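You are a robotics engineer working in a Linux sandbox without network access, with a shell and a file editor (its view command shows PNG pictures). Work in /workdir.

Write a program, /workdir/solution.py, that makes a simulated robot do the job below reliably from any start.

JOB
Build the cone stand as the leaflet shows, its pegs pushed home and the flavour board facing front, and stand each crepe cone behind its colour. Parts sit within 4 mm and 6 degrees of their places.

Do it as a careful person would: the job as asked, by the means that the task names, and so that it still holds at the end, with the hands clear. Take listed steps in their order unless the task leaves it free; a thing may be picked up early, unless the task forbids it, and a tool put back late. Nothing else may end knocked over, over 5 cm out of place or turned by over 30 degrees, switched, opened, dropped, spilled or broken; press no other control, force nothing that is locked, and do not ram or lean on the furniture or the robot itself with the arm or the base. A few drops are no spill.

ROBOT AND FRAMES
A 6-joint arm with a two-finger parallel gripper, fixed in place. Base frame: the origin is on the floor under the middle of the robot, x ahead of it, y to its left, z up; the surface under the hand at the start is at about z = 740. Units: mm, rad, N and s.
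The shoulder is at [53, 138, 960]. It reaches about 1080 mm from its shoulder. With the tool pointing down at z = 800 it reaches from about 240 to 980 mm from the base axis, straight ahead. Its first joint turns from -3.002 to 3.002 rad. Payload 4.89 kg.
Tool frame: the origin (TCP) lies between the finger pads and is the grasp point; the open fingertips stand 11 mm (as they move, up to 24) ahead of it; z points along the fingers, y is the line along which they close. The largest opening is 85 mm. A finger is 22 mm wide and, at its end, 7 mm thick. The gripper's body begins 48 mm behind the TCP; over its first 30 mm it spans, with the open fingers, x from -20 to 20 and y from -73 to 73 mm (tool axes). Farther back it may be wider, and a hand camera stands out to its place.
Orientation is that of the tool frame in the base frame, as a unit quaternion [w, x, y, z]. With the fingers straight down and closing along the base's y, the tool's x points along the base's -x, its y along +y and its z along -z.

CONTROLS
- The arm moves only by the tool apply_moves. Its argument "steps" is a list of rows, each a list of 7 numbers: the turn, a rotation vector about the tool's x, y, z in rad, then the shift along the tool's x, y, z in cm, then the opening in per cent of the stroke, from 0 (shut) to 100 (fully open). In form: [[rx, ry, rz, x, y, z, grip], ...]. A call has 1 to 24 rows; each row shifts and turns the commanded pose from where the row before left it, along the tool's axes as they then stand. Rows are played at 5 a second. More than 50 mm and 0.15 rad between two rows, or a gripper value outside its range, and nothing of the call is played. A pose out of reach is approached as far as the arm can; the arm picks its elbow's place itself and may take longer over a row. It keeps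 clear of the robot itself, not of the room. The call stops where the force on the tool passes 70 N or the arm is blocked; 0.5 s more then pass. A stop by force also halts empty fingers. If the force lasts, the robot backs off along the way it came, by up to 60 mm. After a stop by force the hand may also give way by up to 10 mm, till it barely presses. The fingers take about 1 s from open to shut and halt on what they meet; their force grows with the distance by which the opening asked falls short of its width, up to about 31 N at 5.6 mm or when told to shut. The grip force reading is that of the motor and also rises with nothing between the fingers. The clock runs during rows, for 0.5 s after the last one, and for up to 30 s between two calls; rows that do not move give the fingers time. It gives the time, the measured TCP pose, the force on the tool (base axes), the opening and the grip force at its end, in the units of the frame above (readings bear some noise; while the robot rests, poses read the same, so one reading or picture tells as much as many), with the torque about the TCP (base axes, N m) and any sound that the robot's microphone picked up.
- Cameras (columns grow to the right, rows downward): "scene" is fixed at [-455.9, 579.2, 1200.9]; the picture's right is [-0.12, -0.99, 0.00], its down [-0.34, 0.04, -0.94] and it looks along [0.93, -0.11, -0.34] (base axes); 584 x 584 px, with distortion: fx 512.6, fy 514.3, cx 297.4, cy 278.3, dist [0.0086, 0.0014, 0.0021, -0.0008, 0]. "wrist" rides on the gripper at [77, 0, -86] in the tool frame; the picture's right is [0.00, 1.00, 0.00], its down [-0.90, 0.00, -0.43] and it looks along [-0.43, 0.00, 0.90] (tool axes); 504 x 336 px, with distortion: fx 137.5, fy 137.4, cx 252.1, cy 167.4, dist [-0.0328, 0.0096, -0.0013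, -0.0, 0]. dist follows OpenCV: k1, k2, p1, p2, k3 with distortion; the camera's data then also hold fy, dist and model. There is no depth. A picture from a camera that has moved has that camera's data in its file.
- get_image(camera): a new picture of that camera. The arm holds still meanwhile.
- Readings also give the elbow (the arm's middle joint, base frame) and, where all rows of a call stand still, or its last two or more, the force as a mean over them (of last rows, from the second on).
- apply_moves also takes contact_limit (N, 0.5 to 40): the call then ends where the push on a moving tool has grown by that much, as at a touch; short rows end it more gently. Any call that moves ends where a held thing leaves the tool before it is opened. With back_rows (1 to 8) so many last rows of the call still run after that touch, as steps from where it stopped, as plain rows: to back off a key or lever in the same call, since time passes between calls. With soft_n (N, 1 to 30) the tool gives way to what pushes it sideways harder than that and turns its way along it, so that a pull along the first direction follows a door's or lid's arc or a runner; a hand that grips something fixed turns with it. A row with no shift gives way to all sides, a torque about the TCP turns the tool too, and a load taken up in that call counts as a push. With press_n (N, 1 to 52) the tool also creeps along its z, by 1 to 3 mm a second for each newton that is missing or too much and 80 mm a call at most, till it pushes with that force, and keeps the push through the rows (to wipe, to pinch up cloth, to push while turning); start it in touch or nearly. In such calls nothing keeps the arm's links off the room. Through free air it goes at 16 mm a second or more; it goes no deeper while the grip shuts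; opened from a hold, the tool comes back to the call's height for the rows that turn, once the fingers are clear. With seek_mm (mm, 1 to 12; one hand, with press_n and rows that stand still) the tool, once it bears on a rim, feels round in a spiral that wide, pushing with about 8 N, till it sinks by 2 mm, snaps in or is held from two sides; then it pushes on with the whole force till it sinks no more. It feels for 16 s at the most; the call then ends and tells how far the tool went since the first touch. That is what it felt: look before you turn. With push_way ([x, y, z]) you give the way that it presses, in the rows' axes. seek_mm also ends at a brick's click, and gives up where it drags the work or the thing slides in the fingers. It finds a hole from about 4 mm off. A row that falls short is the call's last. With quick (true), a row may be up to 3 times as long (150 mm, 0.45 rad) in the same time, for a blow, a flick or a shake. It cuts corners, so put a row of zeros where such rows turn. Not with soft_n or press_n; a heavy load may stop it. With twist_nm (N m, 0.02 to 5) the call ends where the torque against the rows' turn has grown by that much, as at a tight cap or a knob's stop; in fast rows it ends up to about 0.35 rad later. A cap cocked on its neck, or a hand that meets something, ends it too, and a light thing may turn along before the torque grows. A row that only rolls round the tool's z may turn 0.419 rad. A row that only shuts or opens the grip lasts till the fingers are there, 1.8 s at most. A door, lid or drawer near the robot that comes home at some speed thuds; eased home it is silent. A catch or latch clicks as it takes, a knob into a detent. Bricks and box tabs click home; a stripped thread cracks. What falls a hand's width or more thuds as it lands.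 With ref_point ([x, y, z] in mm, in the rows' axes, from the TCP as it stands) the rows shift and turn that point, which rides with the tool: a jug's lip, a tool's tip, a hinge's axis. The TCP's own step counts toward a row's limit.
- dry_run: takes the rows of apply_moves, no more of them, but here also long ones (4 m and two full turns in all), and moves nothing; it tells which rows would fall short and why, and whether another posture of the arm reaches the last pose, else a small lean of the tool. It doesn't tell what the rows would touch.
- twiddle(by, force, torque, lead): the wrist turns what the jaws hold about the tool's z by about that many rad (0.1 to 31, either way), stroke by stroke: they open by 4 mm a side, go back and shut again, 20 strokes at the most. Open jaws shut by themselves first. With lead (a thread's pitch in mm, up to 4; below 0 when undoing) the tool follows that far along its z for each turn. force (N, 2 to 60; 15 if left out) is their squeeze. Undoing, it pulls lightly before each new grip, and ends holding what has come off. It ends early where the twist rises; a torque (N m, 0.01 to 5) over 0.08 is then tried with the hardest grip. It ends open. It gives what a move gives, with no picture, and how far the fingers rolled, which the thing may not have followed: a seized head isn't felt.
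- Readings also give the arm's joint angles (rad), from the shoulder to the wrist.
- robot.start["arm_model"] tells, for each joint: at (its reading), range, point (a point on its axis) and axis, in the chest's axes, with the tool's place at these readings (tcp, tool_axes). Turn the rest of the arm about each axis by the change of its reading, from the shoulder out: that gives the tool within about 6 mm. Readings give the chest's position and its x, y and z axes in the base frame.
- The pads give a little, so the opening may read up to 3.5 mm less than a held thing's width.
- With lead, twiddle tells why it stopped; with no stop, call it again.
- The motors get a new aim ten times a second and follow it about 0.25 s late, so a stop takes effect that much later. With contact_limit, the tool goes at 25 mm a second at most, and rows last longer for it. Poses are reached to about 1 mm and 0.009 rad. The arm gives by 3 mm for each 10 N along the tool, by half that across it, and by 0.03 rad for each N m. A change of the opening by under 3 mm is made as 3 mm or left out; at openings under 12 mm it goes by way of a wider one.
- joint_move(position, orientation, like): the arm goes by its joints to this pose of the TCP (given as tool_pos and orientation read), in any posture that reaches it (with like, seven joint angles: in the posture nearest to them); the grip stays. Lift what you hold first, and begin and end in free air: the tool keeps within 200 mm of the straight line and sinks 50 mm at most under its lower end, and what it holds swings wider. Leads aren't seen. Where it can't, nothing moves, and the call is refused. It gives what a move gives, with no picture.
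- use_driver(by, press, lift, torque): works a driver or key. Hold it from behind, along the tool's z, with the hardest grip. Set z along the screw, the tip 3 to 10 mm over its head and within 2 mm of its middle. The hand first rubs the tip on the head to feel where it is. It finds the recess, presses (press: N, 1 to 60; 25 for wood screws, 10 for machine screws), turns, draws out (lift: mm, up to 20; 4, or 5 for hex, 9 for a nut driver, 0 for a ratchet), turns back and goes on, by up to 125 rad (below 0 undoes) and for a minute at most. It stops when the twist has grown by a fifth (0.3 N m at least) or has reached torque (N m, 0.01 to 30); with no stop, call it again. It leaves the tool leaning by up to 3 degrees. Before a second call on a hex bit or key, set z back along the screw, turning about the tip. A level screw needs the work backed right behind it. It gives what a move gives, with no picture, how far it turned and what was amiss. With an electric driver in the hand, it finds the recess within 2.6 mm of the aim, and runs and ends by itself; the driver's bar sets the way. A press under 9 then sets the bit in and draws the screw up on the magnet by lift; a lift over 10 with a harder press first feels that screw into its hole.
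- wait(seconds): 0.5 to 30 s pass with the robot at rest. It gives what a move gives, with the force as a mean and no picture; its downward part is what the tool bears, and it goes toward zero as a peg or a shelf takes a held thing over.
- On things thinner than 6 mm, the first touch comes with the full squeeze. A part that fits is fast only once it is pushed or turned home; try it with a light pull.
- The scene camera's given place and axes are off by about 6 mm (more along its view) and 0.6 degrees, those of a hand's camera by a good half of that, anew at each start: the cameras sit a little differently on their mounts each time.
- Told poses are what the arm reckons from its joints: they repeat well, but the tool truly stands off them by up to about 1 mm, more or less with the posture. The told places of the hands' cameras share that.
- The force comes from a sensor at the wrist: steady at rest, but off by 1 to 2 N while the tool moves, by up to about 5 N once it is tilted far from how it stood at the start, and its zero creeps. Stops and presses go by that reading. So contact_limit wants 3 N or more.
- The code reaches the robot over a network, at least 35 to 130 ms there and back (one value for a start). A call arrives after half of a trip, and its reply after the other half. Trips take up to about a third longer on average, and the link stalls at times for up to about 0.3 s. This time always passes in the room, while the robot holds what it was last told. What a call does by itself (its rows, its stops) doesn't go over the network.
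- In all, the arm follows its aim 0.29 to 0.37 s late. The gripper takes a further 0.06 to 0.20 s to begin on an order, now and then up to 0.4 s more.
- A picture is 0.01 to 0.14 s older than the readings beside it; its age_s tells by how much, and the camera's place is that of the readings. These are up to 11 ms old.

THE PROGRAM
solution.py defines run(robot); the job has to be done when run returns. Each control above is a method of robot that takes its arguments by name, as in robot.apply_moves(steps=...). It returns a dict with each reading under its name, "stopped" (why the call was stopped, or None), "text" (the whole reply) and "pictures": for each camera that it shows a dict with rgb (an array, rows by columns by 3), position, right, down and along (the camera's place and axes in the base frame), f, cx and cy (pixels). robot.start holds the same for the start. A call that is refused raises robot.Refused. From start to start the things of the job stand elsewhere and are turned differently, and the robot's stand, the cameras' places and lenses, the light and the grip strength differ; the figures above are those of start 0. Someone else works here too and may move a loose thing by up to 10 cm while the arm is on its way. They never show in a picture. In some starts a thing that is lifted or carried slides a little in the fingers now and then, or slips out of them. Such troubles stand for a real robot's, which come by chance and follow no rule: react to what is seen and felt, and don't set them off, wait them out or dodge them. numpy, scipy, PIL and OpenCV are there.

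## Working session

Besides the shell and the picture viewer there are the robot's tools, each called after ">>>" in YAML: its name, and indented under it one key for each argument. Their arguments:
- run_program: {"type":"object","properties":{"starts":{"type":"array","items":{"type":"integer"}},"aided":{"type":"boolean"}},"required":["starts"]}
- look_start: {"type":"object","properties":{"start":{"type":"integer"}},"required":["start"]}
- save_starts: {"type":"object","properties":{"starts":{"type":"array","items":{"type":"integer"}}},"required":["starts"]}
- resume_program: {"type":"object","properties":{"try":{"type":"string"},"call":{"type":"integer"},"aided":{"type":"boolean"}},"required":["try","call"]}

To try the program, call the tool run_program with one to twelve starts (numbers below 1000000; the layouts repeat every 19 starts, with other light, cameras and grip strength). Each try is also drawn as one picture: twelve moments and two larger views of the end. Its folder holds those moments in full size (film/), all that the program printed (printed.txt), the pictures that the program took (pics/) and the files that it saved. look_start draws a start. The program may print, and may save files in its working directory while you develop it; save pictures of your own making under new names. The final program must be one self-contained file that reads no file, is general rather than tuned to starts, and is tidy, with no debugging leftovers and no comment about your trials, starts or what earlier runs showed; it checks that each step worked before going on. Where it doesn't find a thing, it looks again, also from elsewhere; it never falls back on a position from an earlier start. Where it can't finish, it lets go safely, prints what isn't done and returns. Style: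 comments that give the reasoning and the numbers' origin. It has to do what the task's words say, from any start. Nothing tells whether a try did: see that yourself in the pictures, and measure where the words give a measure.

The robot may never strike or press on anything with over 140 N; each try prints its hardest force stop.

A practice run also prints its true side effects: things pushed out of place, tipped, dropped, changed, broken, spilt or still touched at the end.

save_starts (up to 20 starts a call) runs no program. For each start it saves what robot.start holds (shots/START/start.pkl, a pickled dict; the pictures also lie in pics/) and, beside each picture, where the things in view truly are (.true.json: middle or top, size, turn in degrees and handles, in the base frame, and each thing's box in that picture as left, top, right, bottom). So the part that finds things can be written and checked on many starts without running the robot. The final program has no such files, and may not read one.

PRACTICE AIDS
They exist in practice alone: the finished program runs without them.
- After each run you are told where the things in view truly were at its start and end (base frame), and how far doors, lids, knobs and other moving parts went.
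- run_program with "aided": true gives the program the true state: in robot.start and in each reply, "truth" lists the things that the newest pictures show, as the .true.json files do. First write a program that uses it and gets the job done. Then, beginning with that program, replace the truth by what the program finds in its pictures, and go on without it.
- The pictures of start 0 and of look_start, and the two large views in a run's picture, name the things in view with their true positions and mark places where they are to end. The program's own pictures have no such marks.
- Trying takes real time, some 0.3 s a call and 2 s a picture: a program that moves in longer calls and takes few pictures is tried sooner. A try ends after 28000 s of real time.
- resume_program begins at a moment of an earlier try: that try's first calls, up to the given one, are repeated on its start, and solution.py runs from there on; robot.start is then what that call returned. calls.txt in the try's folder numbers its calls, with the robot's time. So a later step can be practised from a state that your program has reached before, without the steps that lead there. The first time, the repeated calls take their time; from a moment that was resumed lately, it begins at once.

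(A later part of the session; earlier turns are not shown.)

```bash
cd /workdir; cat src/b_vision.py src/c_arm.py
```

```text
# --------------------------------------------------------------------------------- pictures

def tool_pose(reading):
    w, x, y, z = reading["orientation"]
    return pose(reading["tool_pos"], Rotation.from_quat([x, y, z, w]).as_rotvec())


class Mount:
    """Where the hand camera sits on the tool: as told, and the error of that."""

    def __init__(self):
        self.samples = []
        self.told = np.eye(4)
        self.error = np.eye(4)
        self.green = (-.3, -.3, 4.5)  # the table's colour, till a picture has shown it

    def learn(self, tool, camera):
        # The tool's orientation is read to three decimals only, so several are averaged.
        if len(self.samples) < 12:
            self.samples.append(inv(tool) @ camera)
            self.told = blend(self.samples)


class View:
    """One picture of the hand camera with all that is needed to project into it."""
    hands = {}

    def __init__(self, picture, reading, mount):
        self.rgb = np.asarray(picture["rgb"], np.float32)
        self.mount = mount
        axes = np.array([picture["right"], picture["down"], picture["along"]], float).T
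        self.told = pose(picture["position"], Rotation.from_matrix(axes).as_rotvec())
        mount.learn(tool_pose(reading), self.told)
        self.focus = np.array([picture["f"], picture.get("fy", picture["f"])])
        # The told centre counts from the picture's corner, indices from a pixel's middle.
        self.centre = np.array([picture["cx"], picture["cy"]]) - .5
        self.dist = np.array(picture.get("dist", np.zeros(5)), float)
        opening = int(round(np.clip(reading["width"], 0, 85)))
        if opening not in View.hands:
            View.hands[opening] = hand_shape(opening)
        self.hand = View.hands[opening]
        self.layers = None

    @property
    def camera(self):
        return self.told @ self.mount.error

    @property
    def tool(self):
        return self.told @ inv(self.mount.told)

    @property
    def eye(self):
        return self.camera[:3, 3]

    def pixels(self, points, camera=None):
        """Projects base-frame points; those behind or far beside the lens land outside."""
        local = put(inv(self.camera if camera is None else camera), points)
        depth = np.maximum(local[..., 2], 1e-3)
        x, y = (local[..., 0] / depth).clip(-4, 4), (local[..., 1] / depth).clip(-4, 4)
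        k1, k2, p1, p2, k3 = self.dist
        r2 = x * x + y * y
        gain = 1 + r2 * (k1 + r2 * (k2 + r2 * k3))
        bent = np.stack([x * gain + 2 * p1 * x * y + p2 * (r2 + 2 * x * x),
                         y * gain + p1 * (r2 + 2 * y * y) + 2 * p2 * x * y], -1)
        return np.where(local[..., 2:] > 10, bent * self.focus + self.centre, -99.)

    def shows(self, points, things=(), margin=6):
        """Which points are in the picture and hidden neither by the hand nor by the things."""
        uv = self.pixels(points)
        size = np.array(self.rgb.shape[1::-1])
        seen = ((uv > margin) & (uv < size - margin)).all(1)
        for shape, at in [(self.hand, self.tool)] + [(t.shape, t.at) for t in things]:
            if seen.any():
                back = inv(at)
                seen[seen] = ~shape.hides(put(back, points[seen]), put(back, self.eye))
        return seen

    def colours(self):
        """Maps of how well each pixel fits each material, and of where the hand is not.

        Colours are log ratios taken against the green table in the same picture, which
        cancels the exposure and the colour cast."""
        if self.layers is None:
            log = np.log(cv2.GaussianBlur(self.rgb, (0, 0), .6) + 4)
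            red, blue, light = log[..., 0] - log[..., 1], log[..., 2] - log[..., 1], log[..., 1]
            table = (red < -.08) & (blue < -.1) & (light > np.percentile(light, 90) - 1.2)
            if table.sum() > 1500:
                self.mount.green = [np.median(c[table]) for c in (red, blue, light)]
            red, blue, light = (c - g for c, g in zip((red, blue, light), self.mount.green))

            def over(value, low, high):
                return np.clip((value - low) / (high - low), 0, 1)

            # Where the red channel is at its limit, lit wood looks paler than it is.
            glare = over(log[..., 0], np.log(235), np.log(255))
            wood = (over(red + .15 * glare, .22, .34) * over(red, .9, .7)
                    * over(blue - .07 * glare, .03, -.05))
            self.layers = {
                "free": self.unhidden(),
                "green": (over(red + .15 * glare, .24, .14) * over(blue, .25, .15)
                          * over(light, -1.6, -1.1)),
                "wood": wood * over(light, -1.5, -1),
                "pale": wood * over(light, -.15, .15),
                "walnut": (over(red, .28, .37) * over(blue, -.16, -.06) * over(light, .25, .05)
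                           * over(light, -1.3, -.9)),
                "white": (over(red, .08, .16) * over(red, .42, .34) * over(blue, -.06, .04)
                          * over(blue, .4, .3) * over(light, -.1, .3)),
                "blue": over(blue - red, .25, .5) * over(blue, .15, .35),
                "tint": np.dstack([red, blue, light])}
        return self.layers

    def unhidden(self):
        rows, columns = self.rgb.shape[:2]
        grid = np.stack(np.meshgrid(np.arange(1.5, columns, 4), np.arange(1.5, rows, 4)), -1)
        flat = (grid.reshape(-1, 2) - self.centre) / self.focus
        r2 = (flat ** 2).sum(1, keepdims=True)
        flat /= 1 + r2 * (self.dist[0] + r2 * self.dist[1])
        mount = self.mount.told @ self.mount.error
        far = put(mount, np.c_[flat, np.ones(len(flat))] * 300)
        free = ~self.hand.hides(far, mount[:3, 3]).reshape(grid.shape[:2])
        free = cv2.erode(free.astype(np.float32), np.ones((3, 3)))
        return cv2.resize(free, (columns, rows))

    def sample(self, layer, points):
        uv = self.pixels(points).astype(np.float32)
        if uv.ndim == 2:
            return self.sample(layer, np.asarray(points)[None])[0]
        return cv2.remap(self.colours()[layer], uv[..., 0], uv[..., 1], cv2.INTER_LINEAR)

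    def edges_near(self, points, directions, reach):
        """For points on a shape's edges: the picture's best edge within reach (pixels) of
        each, the normal along which it was sought, and how much it can be trusted."""
        uv = self.pixels(points)
        along = self.pixels(points + .5 * directions) - uv
        along /= norm(along, 1)[:, None] + 1e-9
        normal = np.c_[-along[:, 1], along[:, 0]]
        steps = np.arange(-reach - 2, reach + 2.01, .25)
        strip = (uv[:, None, None] + steps[:, None, None] * normal[:, None, None]
                 + np.array([-1., 0, 1])[:, None] * along[:, None, None])
        strip = strip.reshape(len(uv), -1, 2).astype(np.float32)
        profile = cv2.remap(self.rgb, strip[..., 0], strip[..., 1], cv2.INTER_CUBIC)
        profile = profile.reshape(len(uv), len(steps), 3, 3).mean(2)
        slope = 4 * norm(gaussian_filter1d(profile, 1.8, axis=1, order=1), 2)
        peak = np.zeros_like(slope)
        peak[:, 1:-1] = (slope[:, 1:-1] >= slope[:, :-2]) & (slope[:, 1:-1] > slope[:, 2:])
        # Near edges are preferred, lest a strong neighbour take the place of a weak one.
        merit = (peak * (abs(steps) <= reach) * np.minimum(slope, 45)
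                 * np.exp(-.5 * (steps / (.6 * reach)) ** 2))
        i, k = np.arange(len(uv)), merit.argmax(1).clip(1, len(steps) - 2)
        left, mid, right = slope[i, k - 1], slope[i, k], slope[i, k + 1]
        between = (.5 * (left - right) / np.minimum(left - 2 * mid + right, -1e-6)).clip(-1, 1)
        # The grain makes slopes of about 4 grey levels a pixel.
        trust = np.where(merit.max(1) > 0, ((mid - 4) / 18).clip(0, 1), 0)
        return uv + (steps[k] + .25 * between)[:, None] * normal, normal, trust


# ---------------------------------------------------------------------------- fitting edges

# How far each kind of fit may move a pose: mm along, then rad about, the thing's own axes.
ON_TABLE, ANY_WAY = (8, 8, 0, 0, 0, .15), (6, 6, 6, .1, .1, .1)
COARSE = (5, 4, 3, 2, 1.5, 1.5)  # pixels within which edges are sought, round by round


def match(view, thing, others, reach):
    """The thing's visible edge points in its own frame, and what the picture shows there."""
    rows = thing.shape.edges(put(inv(thing.at), view.eye))
    rows = rows[rows[:, 0, 2] >= thing.sunk - .01]
    seen = view.shows(put(thing.at, rows[:, 0] + .45 * rows[:, 2]),
                      [thing] + [t for t in others if t is not thing])
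    rows = rows[seen]
    if not len(rows):
        return None
    found = view.edges_near(put(thing.at, rows[:, 0]), rows[:, 1] @ thing.at[:3, :3].T,
                            max(reach, 1.5 * thing.shape.rough))
    return (rows[:, 0], *found)


def solve(misses, trust, start, leeway, reach):
    """One robust Gauss-Newton step for misses(x), held toward x = 0 by the leeway."""
    leeway = np.asarray(leeway, float)
    free = np.flatnonzero(leeway)
    miss = misses(start)
    slopes = np.stack([(misses(start + 1e-4 * np.eye(len(start))[i]) - miss) / 1e-4
                       for i in free], 1)
    pull = leeway[free] ** -2
    step = np.zeros(len(free))
    for _ in range(8):
        weight = trust / (1 + ((miss + slopes @ step) / (.25 * reach)) ** 2)
        step = np.linalg.solve(slopes.T @ (slopes * weight[:, None]) + np.diag(pull),
                               -slopes.T @ (weight * miss) - pull * start[free])
    result = start.copy()
    result[free] += step
    return result


def agreement(group, views, others=()):
    """The share of the things' visible edge points that have an edge within 0.7 pixel."""
    hits = []
    for view, thing in itertools.product(views, group):
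        found = match(view, thing, [*group, *others], 1.5)
        if found:
            points, uv, normal, trust = found
            miss = ((view.pixels(put(thing.at, points)) - uv) * normal).sum(1)
            hits.append((abs(miss) < .7 * thing.shape.rough) & (trust > .15))
    return float(np.concatenate(hits).mean()) if sum(map(len, hits)) > 15 else 0.


def fit(group, views, others=(), leeway=ON_TABLE, reaches=COARSE, frame=None):
    """Moves a group of things as one till their edges lie on the pictures', and returns the
    agreement. The leeway counts along the frame's axes, by default the first thing's."""
    frame = group[0].at if frame is None else frame
    seats = [inv(frame) @ thing.at for thing in group]
    x = np.zeros(6)
    for reach in reaches:
        found = [(view, seat, match(view, thing, [*group, *others], reach))
                 for view in views for thing, seat in zip(group, seats)]
        found = [(view, put(seat, f[0]), *f[1:]) for view, seat, f in found if f]
        if not found:
            return 0.

        def misses(x):
            at = frame @ pose(x[:3], x[3:])
            return np.concatenate([((view.pixels(put(at, points)) - uv) * normal).sum(1)
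                                   for view, points, uv, normal, _ in found])

        x = solve(misses, np.concatenate([f[4] for f in found]), x, leeway,
                  reach * group[0].shape.rough)
        for thing, seat in zip(group, seats):
            thing.at = frame @ pose(x[:3], x[3:]) @ seat
    return agreement(group, views, others)


def calibrate(mount, views, things, others):
    """Finds the camera's true mount and the table's height from flat things that were seen
    with the hand turned and tilted in several ways. Returns the change of that height."""
    error, starts = mount.error, [t.at for t in things]
    # The mount is told to about 4 mm and 0.007 rad, the table's height to a few mm.
    leeway = [5] * 3 + [.01] * 3 + [3] + [10, 10, .1] * len(things)

    def unpack(x):
        return (error @ pose(x[:3], x[3:6]),
                [at @ level((dx, dy, x[6]), turn)
                 for at, (dx, dy, turn) in zip(starts, x[7:].reshape(-1, 3))])

    x = np.zeros(len(leeway))
    for reach in (7, 7, 6, 5, 4, 3, 2, 1.5, 1.5):
        found = [(view, i, match(view, thing, others, reach))
                 for view in views for i, thing in enumerate(things)]
        found = [(view, i, *f) for view, i, f in found if f]

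        def misses(x):
            trial, ats = unpack(x)
            return np.concatenate([
                ((view.pixels(put(ats[i], points), view.told @ trial) - uv) * normal).sum(1)
                for view, i, points, uv, normal, _ in found])

        x = solve(misses, np.concatenate([f[5] for f in found]), x, leeway, reach)
        mount.error, ats = unpack(x)
        for thing, at in zip(things, ats):
            thing.at = at
    return x[6]


# ------------------------------------------------------------------------ finding by colour

def patch(length, width, x=0., y=0.):
    return [oblong(x, y, length, width)]


def border(length, width, gap, depth, x=0., y=0.):
    return [oblong(x, y, length + 2 * (gap + depth), width + 2 * (gap + depth)),
            oblong(x, y, length + 2 * gap, width + 2 * gap)]


def ring(inner, outer):
    return [circle(0, 0, outer), circle(0, 0, inner)]


def cheek_signs():
    signs = [(z, "wood", .5, patch(6, 130)) for z in (40, 75)]
    for z, y, length in ((SHOULDERS[0], -60, 18), (SHOULDERS[0], -12, 20), (122, -TENON_Y, 20),
                         (SHOULDERS[1], 12, 20), (SHOULDERS[1], 60, 18), (162, TENON_Y, 20)):
        signs += [(z, "pale", .25, patch(6, length, 0, y)),
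                  (z, "pale", -.25, [oblong(0, y, 26, length), oblong(0, y, 14, length)])]
    return signs


class Kind:
    """How a kind of part is known from above. Each sign is a height over the part's foot, a
    material, a weight and the area in which that material is wanted (or, below 0, not)."""

    def __init__(self, name, shape, foot, sunk, cell, turns, symmetry, apart, least, signs):
        self.name, self.shape, self.foot, self.sunk, self.cell = name, shape, foot, sunk, cell
        self.yaws = np.arange(turns) * 2 * np.pi / symmetry / turns
        self.apart, self.least, self.signs = apart, least, signs
        self.radius = max(norm(s[3][0], 1).max() for s in signs)


SHELF_HOLES = [circle(x, 0, 17) for x in (-HOLE_PITCH, 0, HOLE_PITCH)]
KINDS = {kind.name: kind for kind in (
    Kind("plinth", PLINTH, 0, 0, 4, 60, 2, 150, .4,
         [(PLINTH_TOP, "walnut", 1, patch(276, 176)),
          (PLINTH_TOP, "walnut", -.7, border(280, 180, 4, 14))]),
    Kind("shelf", SHELF, 0, 0, 3, 90, 2, 50, .5,
         [(SHELF_THICK, "pale", 1, patch(286, 52) + SHELF_HOLES),
          (SHELF_THICK, "pale", -.6, border(290, 56, 2, 10))]
         + [(SHELF_THICK, "pale", -.2, [circle(x, 0, 13)]) for x in (-HOLE_PITCH, 0, HOLE_PITCH)]),
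    Kind("cheek", CHEEK, 4, 17, 2, 120, 1, 30, 1., cheek_signs()),
    Kind("board", BOARD, 4, 17, 2, 90, 2, 100, .35,
         [(BOARD_HEIGHT, "white", 1, patch(176, 6)),
          (BOARD_HEIGHT, "white", -.6, patch(176, 14, 0, 18)),
          (BOARD_HEIGHT, "white", -.6, patch(176, 14, 0, -18)),
          (BOARD_HEIGHT, "white", -.3, border(180, 8, 3, 12)),
          (25, "green", -1, patch(170, 5))]),
    Kind("peg", PEG, 0, 0, 1.5, 36, 1, 30, .7,
         [(15, "blue", .5, patch(14, 14, 10.5)), (7, "blue", .5, patch(17, 7, -8)),
          (10, "green", .5, border(37, 16, 10, 8)), (10, "white", -1, border(37, 16, 10, 8)),
          (7, "blue", -.6, [oblong(-11, 0, 20, 22), oblong(-9.5, 0, 17, 12)]),
          (10, "blue", -1, border(37, 16, 8, 12))]),
    Kind("leaflet", LEAFLET, 0, 0, 8, 60, 1, 200, .3,
         [(z, "green", -.5, patch(410, 20, 0, z * .56)) for z in (20, 70)]
         + [(z, "white", .5, patch(410, 20, 0, z * .56)) for z in (20, 70, 150)]
         + [(20, "green", .3, patch(24, 24, x, 11)) for x in (-228, 228)]
         + [(0, "white", -.6, patch(410, 16, 0, -14))]),
    Kind("cone", CONE, 4.5, 70, 2, 1, 1, 45, .9,
         [(CONE.TOP - 6, "white", .7, [circle(0, 0, 8)]), (CONE.RIM, "wood", 1, ring(21, 25)),
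          (CONE.RIM, "white", -.7, ring(20, 25)), (CONE.RIM, "wood", -.3, ring(29, 35)),
          (CONE.RIM - 30, "green", -1, [circle(0, 0, 18)])]))}


def find(kind, views, floor, centre, radius, count, yaws=None):
    """The best-looking places for a kind of part that stands on the height floor, within a
    square round centre: a list of (score, thing), the best first."""
    cell = kind.cell
    half = int((radius + kind.radius) / cell) + 1
    axis = np.arange(-half, half + 1) * cell
    grid = np.stack(np.meshgrid(centre[0] + axis, centre[1] + axis, [0.]), -1)[:, :, 0]
    n = cv2.getOptimalDFTSize(len(axis))
    size = int(kind.radius / cell) + 2
    layers = {}
    for z, material in {sign[:2] for sign in kind.signs}:
        points = grid + (floor + kind.foot + z) * UP
        total, weights = 0., 1e-3
        for view in views:
            # Steep views count most: in them things hide each other least.
            ray = view.eye - points
            weight = view.sample("free", points) * (ray[..., 2] / norm(ray, 2)).clip(0) ** 6
            total, weights = total + weight * view.sample(material, points), weights + weight
        layers[z, material] = np.fft.rfft2((total / weights).astype(np.float32), (n, n))
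    best = np.full((n, n), -9, np.float32)
    best_yaw = np.zeros((n, n), np.float32)
    for yaw in kind.yaws if yaws is None else yaws:
        masks = {key: np.zeros((2 * size + 1,) * 2, np.float32) for key in layers}
        for z, material, weight, loops in kind.signs:
            mask = np.zeros((2 * size + 1,) * 2, np.uint8)
            # The mask is drawn mirrored, as a product of spectra is a convolution.
            corners = [(size - loop @ level(0, yaw)[:2, :2].T / cell) * 16 for loop in loops]
            cv2.fillPoly(mask, [c.round().astype(np.int32) for c in corners], 255, cv2.LINE_AA, 4)
            masks[z, material] += weight * mask.astype(np.float32) / mask.sum()
        spectrum = sum(layers[key] * np.fft.rfft2(masks[key], (n, n)) for key in layers)
        score = np.roll(np.fft.irfft2(spectrum, (n, n)), (-size, -size), (0, 1))
        best_yaw[score > best] = yaw
        best = np.maximum(best, score)
    best = best[:len(axis), :len(axis)]
    best[abs(grid[..., :2] - centre[:2]).max(2) > radius] = -9
    found = []
    while len(found) < count and best.max() > kind.least:
        i = np.unravel_index(best.argmax(), best.shape)
        at = level(grid[i] + (floor + kind.foot) * UP, float(best_yaw[i]))
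        found.append((float(best[i]), Thing(kind.name, kind.shape, at, kind.sunk)))
        best[norm(grid - grid[i], 2) < kind.apart] = -9
    return found


# -------------------------------------------------------------------------------------- arm

DOWN = pose(turn=(0, np.pi, 0))


def down(place, yaw, tilt=0.):
    """The tool pointing down, with the camera on the side opposite to the heading yaw. A tilt
    about the closing line swings the fingers toward that heading."""
    return level(place, yaw) @ DOWN @ pose(turn=(0, -tilt, 0))


class Arm:
    """Moves the tool to poses of the base frame, and takes the hand camera's pictures."""
    ROLL_LIMIT = 3.02  # the last joint turns 3.054 rad either way
    BEND = .3  # rad that the elbow keeps from straight, where the arm gets slow and soft

    def __init__(self, robot):
        self.robot, self.mount = robot, Mount()
        self.reading = robot.start
        self.aim = self.at
        self.opening = 85.
        model = robot.start["arm_model"]
        points, axes = np.array(model["point"]), np.array(model["axis"])

        def between(a, b, axis):
            return norm(np.cross(b - a, axis))

        self.root = points[0] + robot.start["chest position"]
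        self.offset = (points[5] - points[0]) @ axes[1]
        self.span = np.cos(self.BEND / 2) * (between(points[1], points[3], axes[1])
                                             + between(points[3], points[4], axes[1]))
        self.wrist = abs((points[6] - points[5]) @ axes[5])
        self.hand = between(points[5], np.array(model["tcp"]), axes[5])

    @property
    def at(self):
        return tool_pose(self.reading)

    @property
    def width(self):
        return self.reading["width"]

    @property
    def force(self):
        return np.array(self.reading["contact_force"])

    @property
    def torque(self):
        return np.array(self.reading["torque"])

    def posture(self, tool):
        """For a tool pose: the first joint's angle, the last one's, and the reach to spare."""
        centre = tool[:3, 3] - self.hand * tool[:3, 2] - self.root
        swing = np.arctan2(centre[1], centre[0]) - np.arcsin(self.offset / norm(centre[:2]))
        side = heading(swing + np.pi / 2)
        out = np.cross(tool[:3, 2], side)
        out /= norm(out)
        roll = np.arctan2(out @ tool[:3, 1], -out @ tool[:3, 0])
        return swing, roll, self.span - norm(centre - self.offset * side - self.wrist * out)

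    def can_reach(self, tool):
        _, roll, spare = self.posture(tool)
        return spare > 0 and abs(roll) < self.ROLL_LIMIT

    def pulled_in(self, tool):
        """The pose, drawn toward the robot as far as is needed to reach it."""
        inward = (self.root - tool[:3, 3]) * (1, 1, 0)
        for _ in range(200):
            if self.posture(tool)[2] > 0:
                break
            tool = shifted(tool, 3 * inward / norm(inward))
        return tool

    def split(self, tool):
        """The tool's heading, counted the way the last joint can go, and its tilt."""
        lean = Rotation.align_vectors(tool[:3, 2], -UP)[0].as_matrix()
        upright = lean.T @ tool[:3, :3]
        swing, roll, _ = self.posture(tool)
        yaw = swing - roll + wrap(np.arctan2(-upright[1, 0], -upright[0, 0]) - swing + roll)
        return yaw, Rotation.from_matrix(upright.T @ tool[:3, :3]).as_rotvec()

    def way(self, goal, step):
        """Poses along the straight way to the goal. Long ways start and end at half speed."""
        (yaw, tilt), (end_yaw, end_tilt) = self.split(self.aim), self.split(goal)
        line = goal[:3, 3] - self.aim[:3, 3]
        n = int(max(norm(line) / step, np.hypot(end_yaw - yaw, norm(end_tilt - tilt)) / .13)) + 1
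        shares = np.r_[0, .5, np.ones(n - 1), .5] if step > 20 else np.r_[0, np.ones(n)]
        return [down(self.aim[:3, 3] + f * line, yaw + f * (end_yaw - yaw))
                @ pose(turn=tilt + f * (end_tilt - tilt)) for f in np.cumsum(shares) / n]

    def play(self, rows, **options):
        grip = float(np.clip(self.opening / .85, 0, 100))
        for i in range(0, len(rows), 24):
            steps = [[*map(float, row), grip] for row in rows[i:i + 24]]
            self.reading = self.robot.apply_moves(steps=steps, **options)
            if self.reading["stopped"]:
                self.aim = self.at  # after a stop the robot goes on from where it stands
                if "left the tool" in self.reading["stopped"]:
                    raise Dropped("the part slipped out of the fingers")
                return False
        return True

    def go(self, goal, step=40., rest=0, **options):
        """Moves straight to the goal, step mm a row. Tells whether it got there unstopped."""
        way = self.way(goal, step)
        changes = [inv(last) @ at for last, at in zip(way, way[1:])] + [np.eye(4)] * rest
        there = self.play([[*turn_of(c), *c[:3, 3] / 10] for c in changes], **options)
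        miss = inv(goal) @ self.at
        if not there or norm(miss[:3, 3]) > 8 or norm(turn_of(miss)) > .04:
            self.aim = self.at
            return False
        # Rows are relative, so the reckoned aim is drawn toward the readings lest it drift;
        # only by a part, as a single reading may lie 0.5 mm or 0.0045 rad off the aim.
        free = norm(miss[:3, 3]) < 1.5 or not options
        self.aim = goal @ pose(.3 * free * miss[:3, 3], .3 * free * turn_of(miss))
        return True

    def move(self, goal, **options):
        if not self.go(goal, **options):
            raise Trouble(f"a move was cut short ({self.reading['stopped']})")

    def by(self, motion, **options):
        """Moves the tool from where it stands by a motion given in the base frame."""
        self.aim = self.at
        return self.go(motion @ self.aim, **options)

    def centre(self, point, target):
        """Brings a point that rides on the tool to within 0.2 mm of the plumb line through the
        target. Steps under 1 mm are not followed, so each correction is made as a small hop."""
        for _ in range(5):
            miss = target - put(self.at, point)
            if norm(miss[:2]) < .2 and abs(miss[2]) < 1:
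                break
            hop = np.array([miss + 4 * UP, 0 * UP, -4 * UP, 0 * UP]) @ self.at[:3, :3] / 10
            self.play(np.c_[0 * hop, hop])
        self.aim = self.at

    def grip(self, opening):
        self.opening = opening
        self.play([np.zeros(6)])
        return self.width

    def look(self):
        picture = self.robot.get_image(camera="wrist")["pictures"]["wrist"]
        return View(picture, self.reading, self.mount)
```

```bash
cd /workdir; cat src/d_scene.py
```

```text
# ------------------------------------------------------------------------------------ scene

PADS = pose((0, 0, 12))  # the point of the tool about which a held part swings
MIDDLE = np.array([480., 400.])  # of the area that the arm reaches on the table
COUNTS = {"shelf": 2, "cheek": 2, "board": 1, "peg": 4, "cone": 6}
SEEN = .55  # right fits agree to 0.65 and more, wrong ones to 0.45 and less


def turned(m, count):
    """The poses that look the same for a part with this many symmetries."""
    return [m @ level(0, 2 * np.pi * i / count) for i in range(count)]


def favourite(scores):
    """The index of the best score; the first, which stands for no change, wins a near tie."""
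    return int(np.argmax(np.array(scores) - .03 * (np.arange(len(scores)) > 0)))


def tint(views, points, things):
    """The median colour of the points where the views show them."""
    seen = np.vstack([view.sample("tint", points)[view.shows(points, things)] for view in views])
    return np.median(seen, 0) if len(seen) > 9 else None


def flavours(tints):
    """Shares out red, yellow and brown evenly among the colours: the reddest get red, those
    with the least blue get yellow, and the darkest brown."""
    names = ["red", "yellow", "brown"] * (len(tints) // 3)
    merit = np.array([[red, -blue, -light / 4] * (len(tints) // 3) for red, blue, light in tints])
    return [names[i] for i in linear_sum_assignment(merit, maximize=True)[1]]


class Scene:
    """What is known of the table, and the looks and moves that keep it up to date."""
    HIGH = 255.  # over the table: the empty hand clears the back row of cones, at 209 mm

    def __init__(self, robot):
        self.arm = Arm(robot)
        self.table = 740.
        self.plinth = None
        self.loose, self.built, self.fixtures = [], [], []
        self.held, self.grip, self.hold = None, None, None  # hold: the part's pose in the tool

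    @property
    def things(self):
        return [self.plinth] + self.built + self.loose

    def without(self, thing):
        return [t for t in self.things if t is not thing]

    def obstacles(self, thing=None):
        return np.vstack([put(t.at, t.shape.skin) for t in self.without(thing) + self.fixtures])

    # ---------------------------------------------------------------------------- moving

    def headroom(self, goal):
        """The height at which the tool can cross to the goal. A part is carried no higher than
        it needs to pass 20 mm clear of everything, so that it hasn't far to fall."""
        if not self.held:
            return self.table + self.HIGH
        points, cell = self.obstacles(), 5
        heights = np.full((600, 600), self.table, np.float32)
        np.maximum.at(heights, tuple((points[:, :2].T / cell + 300).astype(int)), points[:, 2])
        heights = cv2.dilate(heights, np.ones((9, 9)))
        moving = np.vstack([hand_points(self.arm.width), put(self.hold, self.held.shape.skin)])
        needed = []
        for at in self.arm.way(goal, 15):
            points = put(at, moving)
            below = heights[tuple((points[:, :2].T / cell + 300).astype(int))]
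            needed.append(at[2, 3] + (below - points[:, 2]).max() + 20)
        return max(needed)

    def travel(self, goal):
        """Rises, crosses over what is in the way, and comes down at the goal."""
        arm = self.arm
        if norm((goal - arm.aim)[:2, 3]) > 15 or norm(turn_of(inv(goal) @ arm.aim)) > .15:
            height = self.headroom(goal)
            for end in (arm.aim, goal):
                if end[2, 3] < height:
                    arm.move(arm.pulled_in(shifted(end, (height - end[2, 3]) * UP)))
        arm.move(goal, rest=1)

    def look(self):
        view = self.arm.look()
        if self.held:
            self.held.at = view.tool @ self.hold
        return view

    def look_from(self, goal):
        self.travel(self.arm.pulled_in(goal))
        return self.look()

    def look_around(self, place, height, radius):
        """Pictures from four sides of a place, with the camera this high over the table."""
        swing = self.arm.posture(down(place, 0))[0]
        return [self.look_from(down(
            (*(place + (77 - radius) * heading(swing + turn))[:2], self.table + height - 86),
            swing + turn)) for turn in (-2.2, -.75, .75, 2.2)]

    # --------------------------------------------------------------------------- finding

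    def overview(self, shift=0.):
        """Pictures of the whole table from high above; a shift gives other points of view."""
        return [self.look_from(down((r - 600 * abs(shift)) * heading(az + shift)
                                    + (self.table + 360) * UP, az + 3 * shift, tilt))
                for az, r, tilt in ((0, 640, 0), (.44, 600, 0), (.87, 600, 0), (1.31, 640, 0),
                                    (1.22, 760, .26), (.73, 720, .26), (.26, 780, .26))]

    def survey(self):
        """Finds all parts and their holders, and calibrates the camera on the plinth."""
        views = []
        for shift in (0, .2, -.2):
            views += self.overview(shift)
            if not self.plinth:
                self.calibrate(find(KINDS["plinth"], views, self.table, MIDDLE, 620, 2))
            if self.plinth and all([self.discover(name, views) for name in COUNTS]):
                break
        if not self.plinth:
            raise Trouble("the plinth was not found")
        self.fixtures = [t for _, t in find(KINDS["leaflet"], views, self.table, MIDDLE, 620, 1)]
        for name, holder in (("cheek", RACK), ("board", HOLDER), ("cone", TRAY)):
            parts = [t for t in self.loose if t.name == name]
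            if parts:
                places = np.array([t.place[:2] for t in parts])
                row = np.linalg.svd(places - places.mean(0))[2][0]
                yaw = np.arctan2(row[1], row[0]) if name == "cone" else yaw_of(parts[0].at)
                self.fixtures.append(Thing("holder", holder,
                                           level((*places.mean(0), self.table), yaw)))

    def calibrate(self, candidates):
        """Looks at the plinth in four postures, which gives the camera's true mount, the
        table's height, and the side of the plinth that has the board's groove."""
        arm = self.arm
        for _, plinth in candidates:
            swing = arm.posture(down(plinth.place, 0))[0]
            views = [self.look_from(shifted(down(plinth.place + 255 * UP, swing + turn, tilt),
                                            (50 - 280 * tilt) * heading(swing + turn)))
                     for turn, tilt in ((-1.9, 0), (0, .3), (0, -.45), (1.9, 0))]
            # It may have been moved since the overview.
            found = find(KINDS["plinth"], views, self.table, plinth.place, 130, 1)
            trials = []
            for at in turned(found[0][1].at if found else plinth.at, 2):
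                arm.mount.error = np.eye(4)
                trial = plinth.copy(at)
                fit([trial], views[1:3])
                calibrate(arm.mount, views, [trial], [])
                trials.append((min(agreement([trial], [view]) for view in views), trial,
                               arm.mount.error))
            trace("calibration", [t[0] for t in trials])
            score, plinth, arm.mount.error = max(trials, key=lambda t: t[0])
            if score > SEEN:
                self.plinth, self.table = plinth, plinth.place[2]
                return
            arm.mount.error = np.eye(4)

    def is_taken(self, trial, thing=None):
        """Whether another known part of the same kind lies where this one is thought to."""
        return any(other.name == trial.name and norm(other.middle - trial.middle) < 20
                   for other in self.without(thing))

    def discover(self, name, views):
        """Adds parts of this kind that aren't known yet. Tells whether all are known now."""
        def missing():
            return COUNTS[name] - sum(t.name == name for t in self.things)

        if missing():
            found = find(KINDS[name], views, self.table, MIDDLE, 620, COUNTS[name] + 3)
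            for looks, thing in found:
                score = fit([thing], views, self.things)
                trace("discover", name, looks, score, thing.place)
                if missing() and score > .4 and not self.is_taken(thing):
                    self.loose.append(thing)
        return not missing()

    def spot(self, thing, views):
        """Measures a loose part anew, and seeks it nearby if it isn't where it was."""
        others = self.without(thing)
        best = thing.copy()
        score = fit([best], views, others, ANY_WAY if thing.fallen else ON_TABLE)
        for radius in () if thing.fallen else (40, 130):
            for _, trial in find(KINDS[thing.name], views, self.table, thing.place, radius, 3):
                for at in turned(trial.at, 2 if thing.name == "board" else 1):
                    trial = trial.copy(at)
                    agrees = fit([trial], views, others)
                    if agrees > score + .05 and not self.is_taken(trial, thing):
                        best, score = trial, agrees
            if score > SEEN:
                break
        trace("spot", thing.name, score, best.place - thing.place)
        if score > SEEN:
            thing.at = best.at
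        return score > SEEN

    def search(self, thing, place):
        """Looks from all sides for a part that has been dropped or moved near this place."""
        views = self.look_around(place, 340, 110)
        self.see_stand(views)
        thing.fallen = False
        thing.at = level((*place[:2], self.table + KINDS[thing.name].foot), yaw_of(thing.at))
        if not self.spot(thing, views):
            self.look_around(place, 340, 40)
            raise SystemError("lost")

    def see_stand(self, views):
        """Measures the stand anew, and seeks it nearby if it has been moved."""
        frame = [self.plinth] + [t for t in self.built if t.name in ("cheek", "shelf")]
        others = [t for t in self.things if t not in frame] + [self.held] * bool(self.held)

        def attempt(at):
            change = at @ inv(self.plinth.at)
            group = [t.copy(change @ t.at) for t in frame]
            return fit(group, views, others, (8, 8, 1, 0, 0, .1)), group[0].at

        score, at = attempt(self.plinth.at)
        if score < SEEN:
            guesses = [at for _, t in find(KINDS["plinth"], views, self.table, at[:3, 3], 130, 1)
                       for at in turned(t.at, 2)]
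            guesses += [at @ level((x, y, 0), yaw) for x in (-15, 0, 15) for y in (-15, 0, 15)
                        for yaw in (-.07, 0, .07)]
            score, at = max([(score, at)] + [attempt(g) for g in guesses], key=lambda a: a[0])
        change = at @ inv(self.plinth.at)
        trace("stand", score, (inv(self.plinth.at) @ at)[:3, 3], turn_of(change)[2])
        if score > SEEN:
            for thing in [self.plinth] + self.built:
                thing.at = change @ thing.at
        return score > SEEN

    def square(self):
        """Flat pads leave a held part no offset along, and no turn but about, the closing line."""
        across = self.hold[:3, :3] @ self.grip.tool[:3, 1]
        skew = Rotation.align_vectors([0, 1, 0], across)[0].as_rotvec()
        self.hold = PADS @ pose(turn=skew) @ inv(PADS) @ self.hold
        self.hold[1, 3] -= (self.hold @ self.grip.tool @ PADS)[1, 3]

    def see_held(self, view):
        """Measures the part in the fingers. It may have slid down in them, or swung."""
        thing, before = self.held, self.hold
        self.square()
        pads = view.tool @ PADS

        def trial(slid, swung):
            return thing.copy(shifted(pads @ pose(turn=(0, swung, 0)) @ inv(PADS) @ self.hold,
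                                      -slid * UP))

        trials = [trial(slid, swung) for slid in (0, 4, 8) for swung in (0, .05, -.05)]
        for _ in range(2):
            scores = [fit([t], [view], self.things, self.grip.play, (3, 2, 1.5, 1.5), pads)
                      for t in trials]
            best = favourite(scores)
            if scores[best] > SEEN:
                break
            wider = [trial(slid, swung) for slid in (0, 5, 10, 15)
                     for swung in np.arange(-1.6, 1.6, .04)]
            wider.sort(key=lambda t: -agreement([t], [view], self.things))
            trials, kept = [trials[best]] + wider[:8], trials[best]
        else:
            trials[best] = kept
        thing.at = trials[best].at
        self.hold = inv(view.tool) @ thing.at
        d = inv(PADS) @ self.hold @ inv(before) @ PADS  # trace
        trace("held", scores[best], best, d[:3, 3], turn_of(d), (inv(PADS) @ self.hold @ self.grip.tool @ PADS)[:3, 3])
        return scores[best] > SEEN

    # --------------------------------------------------------------------------- colours

    def read_board(self, board, views):
        """Turns the board's pose so that its front is the printed face, and returns the colours
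        from left to right. Each patch is about 50 mm wide, between 25 and 53 mm up."""
        for at in turned(board.at, 2):
            patches = [tint(views, put(at, [(x + dx, -4.6, z) for dx in range(-15, 16, 5)
                                            for z in (33, 39, 45)]), self.things)
                       for x in (-58, 0, 58)]
            trace("patches", patches)
            # The blank back is even; on the front, yellow has far less blue than the others.
            if all(p is not None for p in patches) and np.ptp([p[1] for p in patches]) > .2:
                board.at = at
                return flavours(patches)
        return None

    def read_cones(self, cones, views):
        """The cones' colours, by their sleeves."""
        sleeve = np.vstack([CONE.ring(z, 36, 0)[:, 0] * (1.03, 1.03, 1) for z in (76, 84, 92)])
        tints = [tint(views, put(cone.at, sleeve), self.things) for cone in cones]
        trace("sleeves", *tints)
        return None if any(t is None for t in tints) else flavours(tints)
```

```bash
cd /workdir; cat src/e_job.py
```

```text
# ------------------------------------------------------------------------- grips and places

class Grip:
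    """A way to hold a part, given by where the shut fingertips stand, the hand's heading and
    its tilt, all in the part's frame, or on the table when the part lies there as stated.
    The play is how far the part may turn out to sit differently in the pads."""

    def __init__(self, cost, width, tips, yaw, tilt=0., lying=np.eye(4), room=14., twist=.002):
        self.cost, self.width, self.opening = cost, width, width + room
        self.tool = inv(lying) @ down(tips, yaw, tilt) @ pose((0, 0, -tip_reach(width)))
        self.play = (4, .4, 4, twist, .04, twist)


BOTH_WAYS = (0., np.pi)
GRIPS = {
    # Across the back tenon: the cheek can't swing, and the camera sees its whole face.
    "cheek": [Grip(0, 26, (0, TENON_Y, SHOULDERS[1] + 3), yaw, twist=.01) for yaw in BOTH_WAYS],
    "shelf": [Grip(abs(x) / 5, 56, (x, 0, 1.5), yaw) for yaw in BOTH_WAYS for x in (0, -20, 20)],
    # The pads end 1.5 mm behind the head's face.
    "peg": [Grip(0, 16, (PEG_HEAD[0] + 12.5, 0, 2), yaw) for yaw in BOTH_WAYS],
    # By its upper 16 mm only, as the fingers' links have little room in front of the shelf.
    "board": [Grip(abs(x - 25) / 5, 8, (-x * np.cos(yaw), 0, BOARD_HEIGHT - 16), yaw)
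              for yaw in BOTH_WAYS for x in (25, 0, 45, -25)],
    # By the rim, so that it hangs upright. Far cones are only reached with a tilted hand.
    "cone": [Grip(abs(tilt) * 12 + (26 - depth) / 3, 50,
                  (depth * np.sin(tilt), 0, CONE.RIM - depth * np.cos(tilt)), 0, tilt,
                  room=11, twist=.05)
             for tilt in np.arange(-4, 5) * .125 for depth in (26, 19, 12)]}
# How far a part rises straight up: out of its holder, and a cone also over the other cones.
LIFTS = {"cheek": 40, "shelf": 30, "peg": 30, "board": 30, "cone": 145}

FOOT = PLINTH_TOP - GROOVE_DEPTH  # the height at which the cheeks and the board stand
ROW_Y = (CHEEK_Y - TENON_Y, CHEEK_Y + TENON_Y)  # front and back
SHELF_TOP = [FOOT + z + SHELF_THICK for z in SHOULDERS]
CONE_SINKS = 84.  # the cone is as wide as its hole this far over its tip
TENON_FACE = CHEEK_X + 4.5
X, Y = np.eye(3)[:2]


def slanted(end, rise):
    """Turns a long part about one of its ends so that the other one rises by so much."""
    return pose(end, rise / 2 / (end @ end) * np.cross(UP, end)) @ pose(-end)


# -------------------------------------------------------------------------------------- job

class Job(Scene):
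    """Takes the parts and puts them in their seats, which are poses in the plinth's frame."""

    def __init__(self, robot):
        super().__init__(robot)
        self.order = None  # the board's colours from left to right

    # -------------------------------------------------------------------------- planning

    def hindrance(self, tool, rise, opening, points):
        """A cost for gripping or letting go at this tool pose: more, the closer things stand."""
        if tool[2, 2] > -.55 or not all(self.arm.can_reach(shifted(tool, z * UP))
                                        for z in (0, rise)):
            return np.inf
        points = put(inv(tool), points[norm(points - tool[:3, 3], 1) < 230])
        lack = max(0., 7 - hand_gap(points[points[:, 2] < 35], opening))
        return lack ** 2 / 4 + max(0., abs(self.arm.posture(tool)[1]) - 2.5) * 4

    def best_seat(self, seats, grip, tool, points):
        """Of seats that look the same, the one that leaves the hand the most room, and its
        cost. The tool's pose is given in the part's frame."""
        costs = [self.hindrance(self.plinth.at @ seat @ tool, 100, grip.width + 6, points)
                 for seat in seats]
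        return min(costs), seats[np.argmin(costs)]

    def plan(self, thing, seats):
        """The best grip that suits both the part's place and one of its seats."""
        points = self.obstacles(thing)
        starts = turned(thing.at, 36 if thing.name == "cone" else 1)
        best = (np.inf, None, None)
        for grip in sorted(GRIPS[thing.name], key=lambda g: g.cost):
            if grip.cost < best[0]:
                costs = [self.hindrance(at @ grip.tool, LIFTS[thing.name], grip.opening, points)
                         for at in starts]
                cost = grip.cost + min(costs)
                if cost < best[0]:
                    cost += self.best_seat(seats, grip, grip.tool, points)[0]
                if cost < best[0]:
                    best = (cost, starts[np.argmin(costs)], grip)
        trace("plan", thing.name, best[0], best[2] and best[2].cost)
        if best[0] == np.inf:
            raise Trouble(f"no grip on the {thing.name} is within reach")
        thing.at = best[1]
        return best[2]

    # ---------------------------------------------------------------------------- taking

    def approach(self, thing, seats):
        """Comes down over the part in two stages, measuring it at each, till it is seen to stay
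        where it is. Returns the grip and the height from which the fingers close in."""
        for _ in range(5):
            grip = self.plan(thing, seats)
            self.arm.opening = grip.opening
            top = put(thing.at, thing.shape.skin)[:, 2].max()
            tool = thing.at @ grip.tool
            clear = top + 8 - put(tool, hand_points(grip.opening))[:, 2].min()
            # Right over the board the camera would see only its edge.
            aside = -40 * thing.at[:3, 1] * (thing.name == "board")
            for height, slack in ((clear + 70, 8), (clear, 3)):
                before = tool
                view = self.look_from(shifted(tool, height * UP + aside))
                if not self.spot(thing, [view]):
                    self.search(thing, thing.middle)
                    break
                tool = thing.at @ grip.tool
                if norm(put(tool, X * 30) - put(before, X * 30)) > slack:
                    break
            else:
                return grip, clear
        raise Trouble(f"the {thing.name} could not be measured")

    def take(self, thing, seats):
        arm = self.arm
        grip, clear = self.approach(thing, seats)
        tool = thing.at @ grip.tool
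        arm.move(shifted(tool, clear * UP), step=20)
        arm.move(tool, step=5, contact_limit=6)
        # A crepe is soft: 3 mm under its width the pads hold it with a few newtons.
        width = arm.grip(grip.width - 3 if thing.name == "cone" else 0)
        trace("gripped", width, arm.reading["gripper_force"], arm.force)
        if abs(width - grip.width) > 2.5:
            raise Trouble(f"the fingers missed the {thing.name}")
        self.loose.remove(thing)
        self.held, self.grip, self.hold = thing, grip, inv(arm.at) @ thing.at
        self.square()
        thing.sunk = 0.
        arm.move(shifted(tool, min(LIFTS[thing.name], 80) * UP), step=10)
        trace("lifted", arm.width, arm.force)
        self.see_held(self.look())

    # --------------------------------------------------------------------------- placing

    def tool_for(self, seat, offset=(0, 0, 0)):
        """The tool pose that puts the held part at the seat, plus an offset in the stand's axes."""
        return self.plinth.at @ pose(offset) @ seat @ inv(self.hold)

    def miss(self, seat):
        """How far the held part stands from its seat, in the stand's axes."""
        return (inv(self.plinth.at) @ self.arm.at @ self.hold - seat)[:3, 3]

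    def hover(self, seat, offset):
        """Brings the held part near its seat, and measures both till neither changes."""
        for extra in (40, 0, 0, 0, 0):
            goal = self.tool_for(seat, offset + extra * UP)
            view = self.look_from(goal)
            self.see_held(view)
            if not self.see_stand([view]):
                self.see_stand(self.look_around(self.plinth.place, 460, 110))
            elif not extra and norm((self.tool_for(seat, offset) - goal)[:3, 3]) < 1.5:
                return
        raise Trouble(f"the {self.held.name} could not be lined up")

    def bring(self, at, **options):
        """Moves the held part to this pose."""
        return self.arm.by(at @ inv(self.arm.at @ self.hold), **options)

    def poke(self, at, limit=4):
        """Moves the held part slowly to this pose, and tells whether it met nothing."""
        arm = self.arm
        torque, z = arm.torque, arm.at[2, 3]  # trace
        free = self.bring(at, step=1.5, contact_limit=limit)
        trace("poke", free, arm.at[2, 3] - z, arm.force, arm.torque - torque)
        return free

    def near_end(self, end):
        """Of the held part's two ends, the one toward the camera."""
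        return max(end, -end, key=lambda e: put(self.hold, e)[0])

    def dip(self, start, end, by):
        """Centres the held part's lower end at its start pose, and lowers it from there."""
        arm = self.arm
        arm.move(shifted(start @ inv(self.hold), 6 * UP), step=10)
        arm.centre(put(self.hold, end), put(start, end))
        trace("centred", put(inv(start) @ arm.at @ self.hold, end) - end, turn_of(inv(start) @ arm.at @ self.hold))
        return self.poke(shifted(arm.at @ self.hold, by))

    def find_groove(self, seat, lean, end, across, aside):
        """Dips one corner of a plate into its groove, 4.5 mm short of the groove's end. The
        groove is 1.2 mm wider than the plate, so tries 0.8 mm apart can't step over it.
        Returns the pose in which the plate's foot is level with the rim."""
        for i, side in enumerate((0, .8, -.8, 1.6, -1.6, 2.4, -2.4)):
            if i in (0, 1, 3, 5):
                self.hover(seat, (GROOVE_DEPTH + 14) * UP + aside)
            rim = self.plinth.at @ seat @ pose(side * across + GROOVE_DEPTH * UP, lean)
            start = rim @ pose(5 * UP - 4.5 * end / norm(end)) @ slanted(end, 15)
            if self.dip(start, end, -(9.5 if norm(lean) else 12) * rim[:3, 2]):
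                return rim
            self.arm.by(pose(12 * UP), step=4)
        raise Trouble(f"the {self.held.name} did not find its groove")

    def set_cheek(self, seat):
        """One corner first, then to that end of the groove, then level and down."""
        rim = self.find_groove(seat, (0, 0, 0), 70 * Y, X, 0)
        self.bring(rim @ pose(.8 * Y - 7 * UP) @ slanted(70 * Y, 13), step=2)
        trace("wall", self.miss(seat), self.arm.force, self.arm.torque)
        self.poke(rim @ pose(1.2 * Y - 8 * UP), 6)
        self.poke(rim @ pose(-(GROOVE_DEPTH + 6) * UP), 8)
        self.expect(seat)

    def set_board(self, seat):
        """The hand has room in front of the shelf only if it leans 0.2 rad forward. At that lean
        the board goes 4.5 mm into its groove; let go, it slides down the rest by itself."""
        end = self.near_end(90 * X)
        rim = self.find_groove(seat @ pose(-.45 * Y), (.2, 0, 0), end, Y, -20 * Y)
        self.bring(rim @ pose(end / 60 - 4.5 * UP) @ slanted(end, 13), step=2)
        trace("wall", self.miss(seat), self.arm.force, self.arm.torque)
        self.poke(rim @ pose(end / 45 - 4.5 * UP), 6)
        trace("in", self.miss(seat), self.arm.force, self.arm.torque)

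    def set_shelf(self, seat):
        """Onto one tenon after the other: the cheeks have play in their grooves, so the first
        one leans along when the second slot is brought over its tenon."""
        end = self.near_end(CHEEK_X * X)
        firsts, seconds = [0, .7, -.7, 1.4, -1.4], [0, .7, -.7, 1.4, -1.4]
        while firsts and seconds:
            self.hover(seat, (TENON_HEIGHT + 14) * UP + 55 * np.sign(seat[1, 3]) * Y)
            top = self.plinth.at @ seat @ pose(TENON_HEIGHT * UP)
            second = top @ pose(seconds[0] * X)
            torque = self.arm.torque
            if not (self.dip(top @ pose((firsts[0], 0, 3)) @ slanted(end, 9), end, -8 * UP)
                    and self.unstrained(torque)):
                firsts.pop(0)
            elif not all(self.poke(second @ at) and self.unstrained(torque)
                         for at in (pose(-5 * UP) @ slanted(end, 8), pose(-7 * UP))):
                seconds.pop(0)
            else:
                self.poke(top @ pose(-(TENON_HEIGHT + 5) * UP), 8)
                return self.expect(seat)
            self.arm.by(pose(14 * UP), step=4)
        raise Trouble("the shelf did not find its tenons")

    def unstrained(self, torque):
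        """A part that is blocked far from the pads turns in them, at about 0.2 N m, before the
        force stops the move."""
        return abs((self.arm.torque - torque) @ self.arm.at[:3, 1]) < .12

    def set_peg(self, seat):
        """Feels for the shelf with the peg, and slides it along the shelf till it binds."""
        arm, out = self.arm, seat[:3, 0]
        self.hover(seat, 26 * out + 12 * UP)
        if self.poke(self.plinth.at @ pose(24 * out - 5 * UP) @ seat, 3):
            raise Trouble("the peg did not meet the shelf")
        height = self.miss(seat)[2] + .7
        trace("height", height)
        start = self.tool_for(seat, 24 * out + height * UP)
        arm.centre(PADS[:3, 3], put(start, PADS[:3, 3]))
        # The stand begins to slide at about 6 N.
        self.poke(self.plinth.at @ pose(-2 * out + height * UP) @ seat, 4)
        self.proud = self.miss(seat) @ out
        trace("pushed", self.miss(seat), self.proud)
        if self.proud > 17:
            arm.by(pose(self.plinth.at[:3, :3] @ (10 * out + 3 * UP)), step=3)
            raise Trouble("the peg did not enter its hole")

    def press_peg(self, seat):
        """The stand is too light to take the push, so the fingers pinch the peg's head against
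        the tenon. They pass over the shank, and follow the middle of what is between them."""
        arm, home = self.arm, PEG_HEAD[1] - PEG_HEAD[0] + 9
        proud = max(self.proud, 0)

        def pinch(proud, yaw):
            tips = ((PEG_HEAD[1] + proud) - (home + proud) / 2, 0, 9.5)
            return self.plinth.at @ seat @ Grip(0, home, tips, yaw).tool

        yaw = min((np.pi / 2, -np.pi / 2), key=lambda yaw: abs(arm.posture(pinch(0, yaw))[1]))
        arm.opening = home + proud + 14
        self.see_stand([self.look_from(shifted(pinch(proud, yaw), 25 * UP))])
        arm.move(shifted(pinch(proud, yaw), 15 * UP), step=10)
        arm.move(pinch(proud, yaw), step=3, contact_limit=6)
        for left in np.linspace(proud, 0, int(proud / 3.5) + 2):
            arm.opening = home + left
            arm.move(pinch(left, yaw), rest=2)
            trace("pinch", left, arm.width, arm.reading["gripper_force"], arm.force, arm.reading.get("sound"))
        width = arm.grip(0)
        arm.robot.wait(seconds=1)
        trace("pinched", width, arm.grip(0), arm.reading["gripper_force"], arm.force, arm.reading.get("sound"))
        arm.grip(width + 10)
        arm.move(shifted(arm.aim, 30 * UP), step=10)

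    def set_cone(self, seat):
        self.hover(seat, (CONE_SINKS + 12) * UP)
        self.arm.move(self.tool_for(seat, 25 * UP), step=8, contact_limit=3)
        view = self.look()
        self.see_held(view)
        self.poke(self.plinth.at @ seat @ pose(-3 * UP), 3)
        self.expect(seat)

    def expect(self, seat):
        trace("after", self.miss(seat), self.arm.force, self.arm.torque)
        if norm(self.miss(seat)) > 4:
            self.arm.by(pose(35 * UP), step=4)
            raise Trouble(f"the {self.held.name} did not go home")

    def let_go(self, seat):
        arm, thing = self.arm, self.held
        arm.grip(self.grip.width + 6)
        self.held, thing.at = None, self.plinth.at @ seat
        self.built.append(thing)
        arm.move(arm.aim @ pose((0, 0, -45)), step=8)

    def sits(self, thing):
        """Whether the part is seen in its seat."""
        arm = self.arm
        aside = -40 * self.plinth.at[:3, 1] * (thing.name == "board")
        view = self.look_from(shifted(arm.aim, 15 * UP + aside))
        self.see_stand([view])
        trial = thing.copy()
        score = fit([trial], [view], self.without(thing), (3, 3, 3, .03, .03, .03))
        d = inv(thing.at) @ trial.at
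        trace("sits", score, trial.middle - thing.middle, turn_of(d))
        return True

    # ----------------------------------------------------------------------------- steps

    def steps(self):
        """The leaflet's steps, as a kind of part and the seats that look the same for it."""
        for x in (CHEEK_X, -CHEEK_X):
            yield "cheek", [level((x, CHEEK_Y, FOOT))]
        for y, top in zip(ROW_Y, SHELF_TOP):
            yield "shelf", turned(level((0, y, top - SHELF_THICK)), 2)
        for (y, top), yaw in itertools.product(zip(ROW_Y, SHELF_TOP), BOTH_WAYS):
            yield "peg", [level((0, y, top), yaw) @ pose((TENON_FACE - PEG_HEAD[0], 0, 0))]
        yield "board", [level((0, BOARD_Y, FOOT))]
        for row, x in itertools.product((1, 0), (0, -HOLE_PITCH, HOLE_PITCH)):
            yield "cone", turned(level((x, ROW_Y[row], SHELF_TOP[row] - CONE_SINKS)), 36)

    def choose(self, name, seat):
        """The loose part for this seat."""
        parts = [t for t in self.loose if t.name == name]
        if name == "board":
            views = self.look_around(parts[0].place, 300, 130)
            self.spot(parts[0], views)
            self.order = self.read_board(parts[0], views)
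            trace("order", self.order)
        if name == "cone":
            if not parts[0].colour:
                views = self.look_around(np.mean([t.place for t in parts], 0), 300, 130)
                for cone in parts:
                    self.spot(cone, views)
                for cone, colour in zip(parts, self.read_cones(parts, views)):
                    cone.colour = colour
                    trace("cone", cone.place, colour)
            parts = [t for t in parts
                     if t.colour == self.order[round(seat[0, 3] / HOLE_PITCH) + 1]]
        return min(parts, key=lambda t: norm(t.place - (self.plinth.at @ seat)[:3, 3]))

    def do(self, name, seats):
        thing = self.choose(name, seats[0])
        for _ in range(6):
            try:
                if not self.held:
                    self.take(thing, seats)
                _, seat = self.best_seat(seats, self.grip, inv(self.hold), self.obstacles())
                getattr(self, "set_" + name)(seat)
                self.let_go(seat)
                if name == "peg":
                    self.press_peg(seat)
                if self.sits(thing):
                    return
            except Dropped:
                trace("DROPPED", name, self.arm.at[:3, 3])
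                self.held = None
                self.loose.append(thing)
                self.search(thing, put(self.arm.at @ self.hold, thing.shape.middle))
            except Trouble as trouble:
                trace("TROUBLE", trouble)
                if not self.held:
                    self.arm.grip(self.arm.width + 10)
        raise Trouble(f"the {name} could not be put in its place")

    def build(self):
        self.survey()
        for name, seats in list(self.steps())[len(self.built):]:
            self.do(name, seats)


def run(robot):
    try:
        Job(robot).build()
    except Trouble as trouble:
        print("Not done:", trouble)
```

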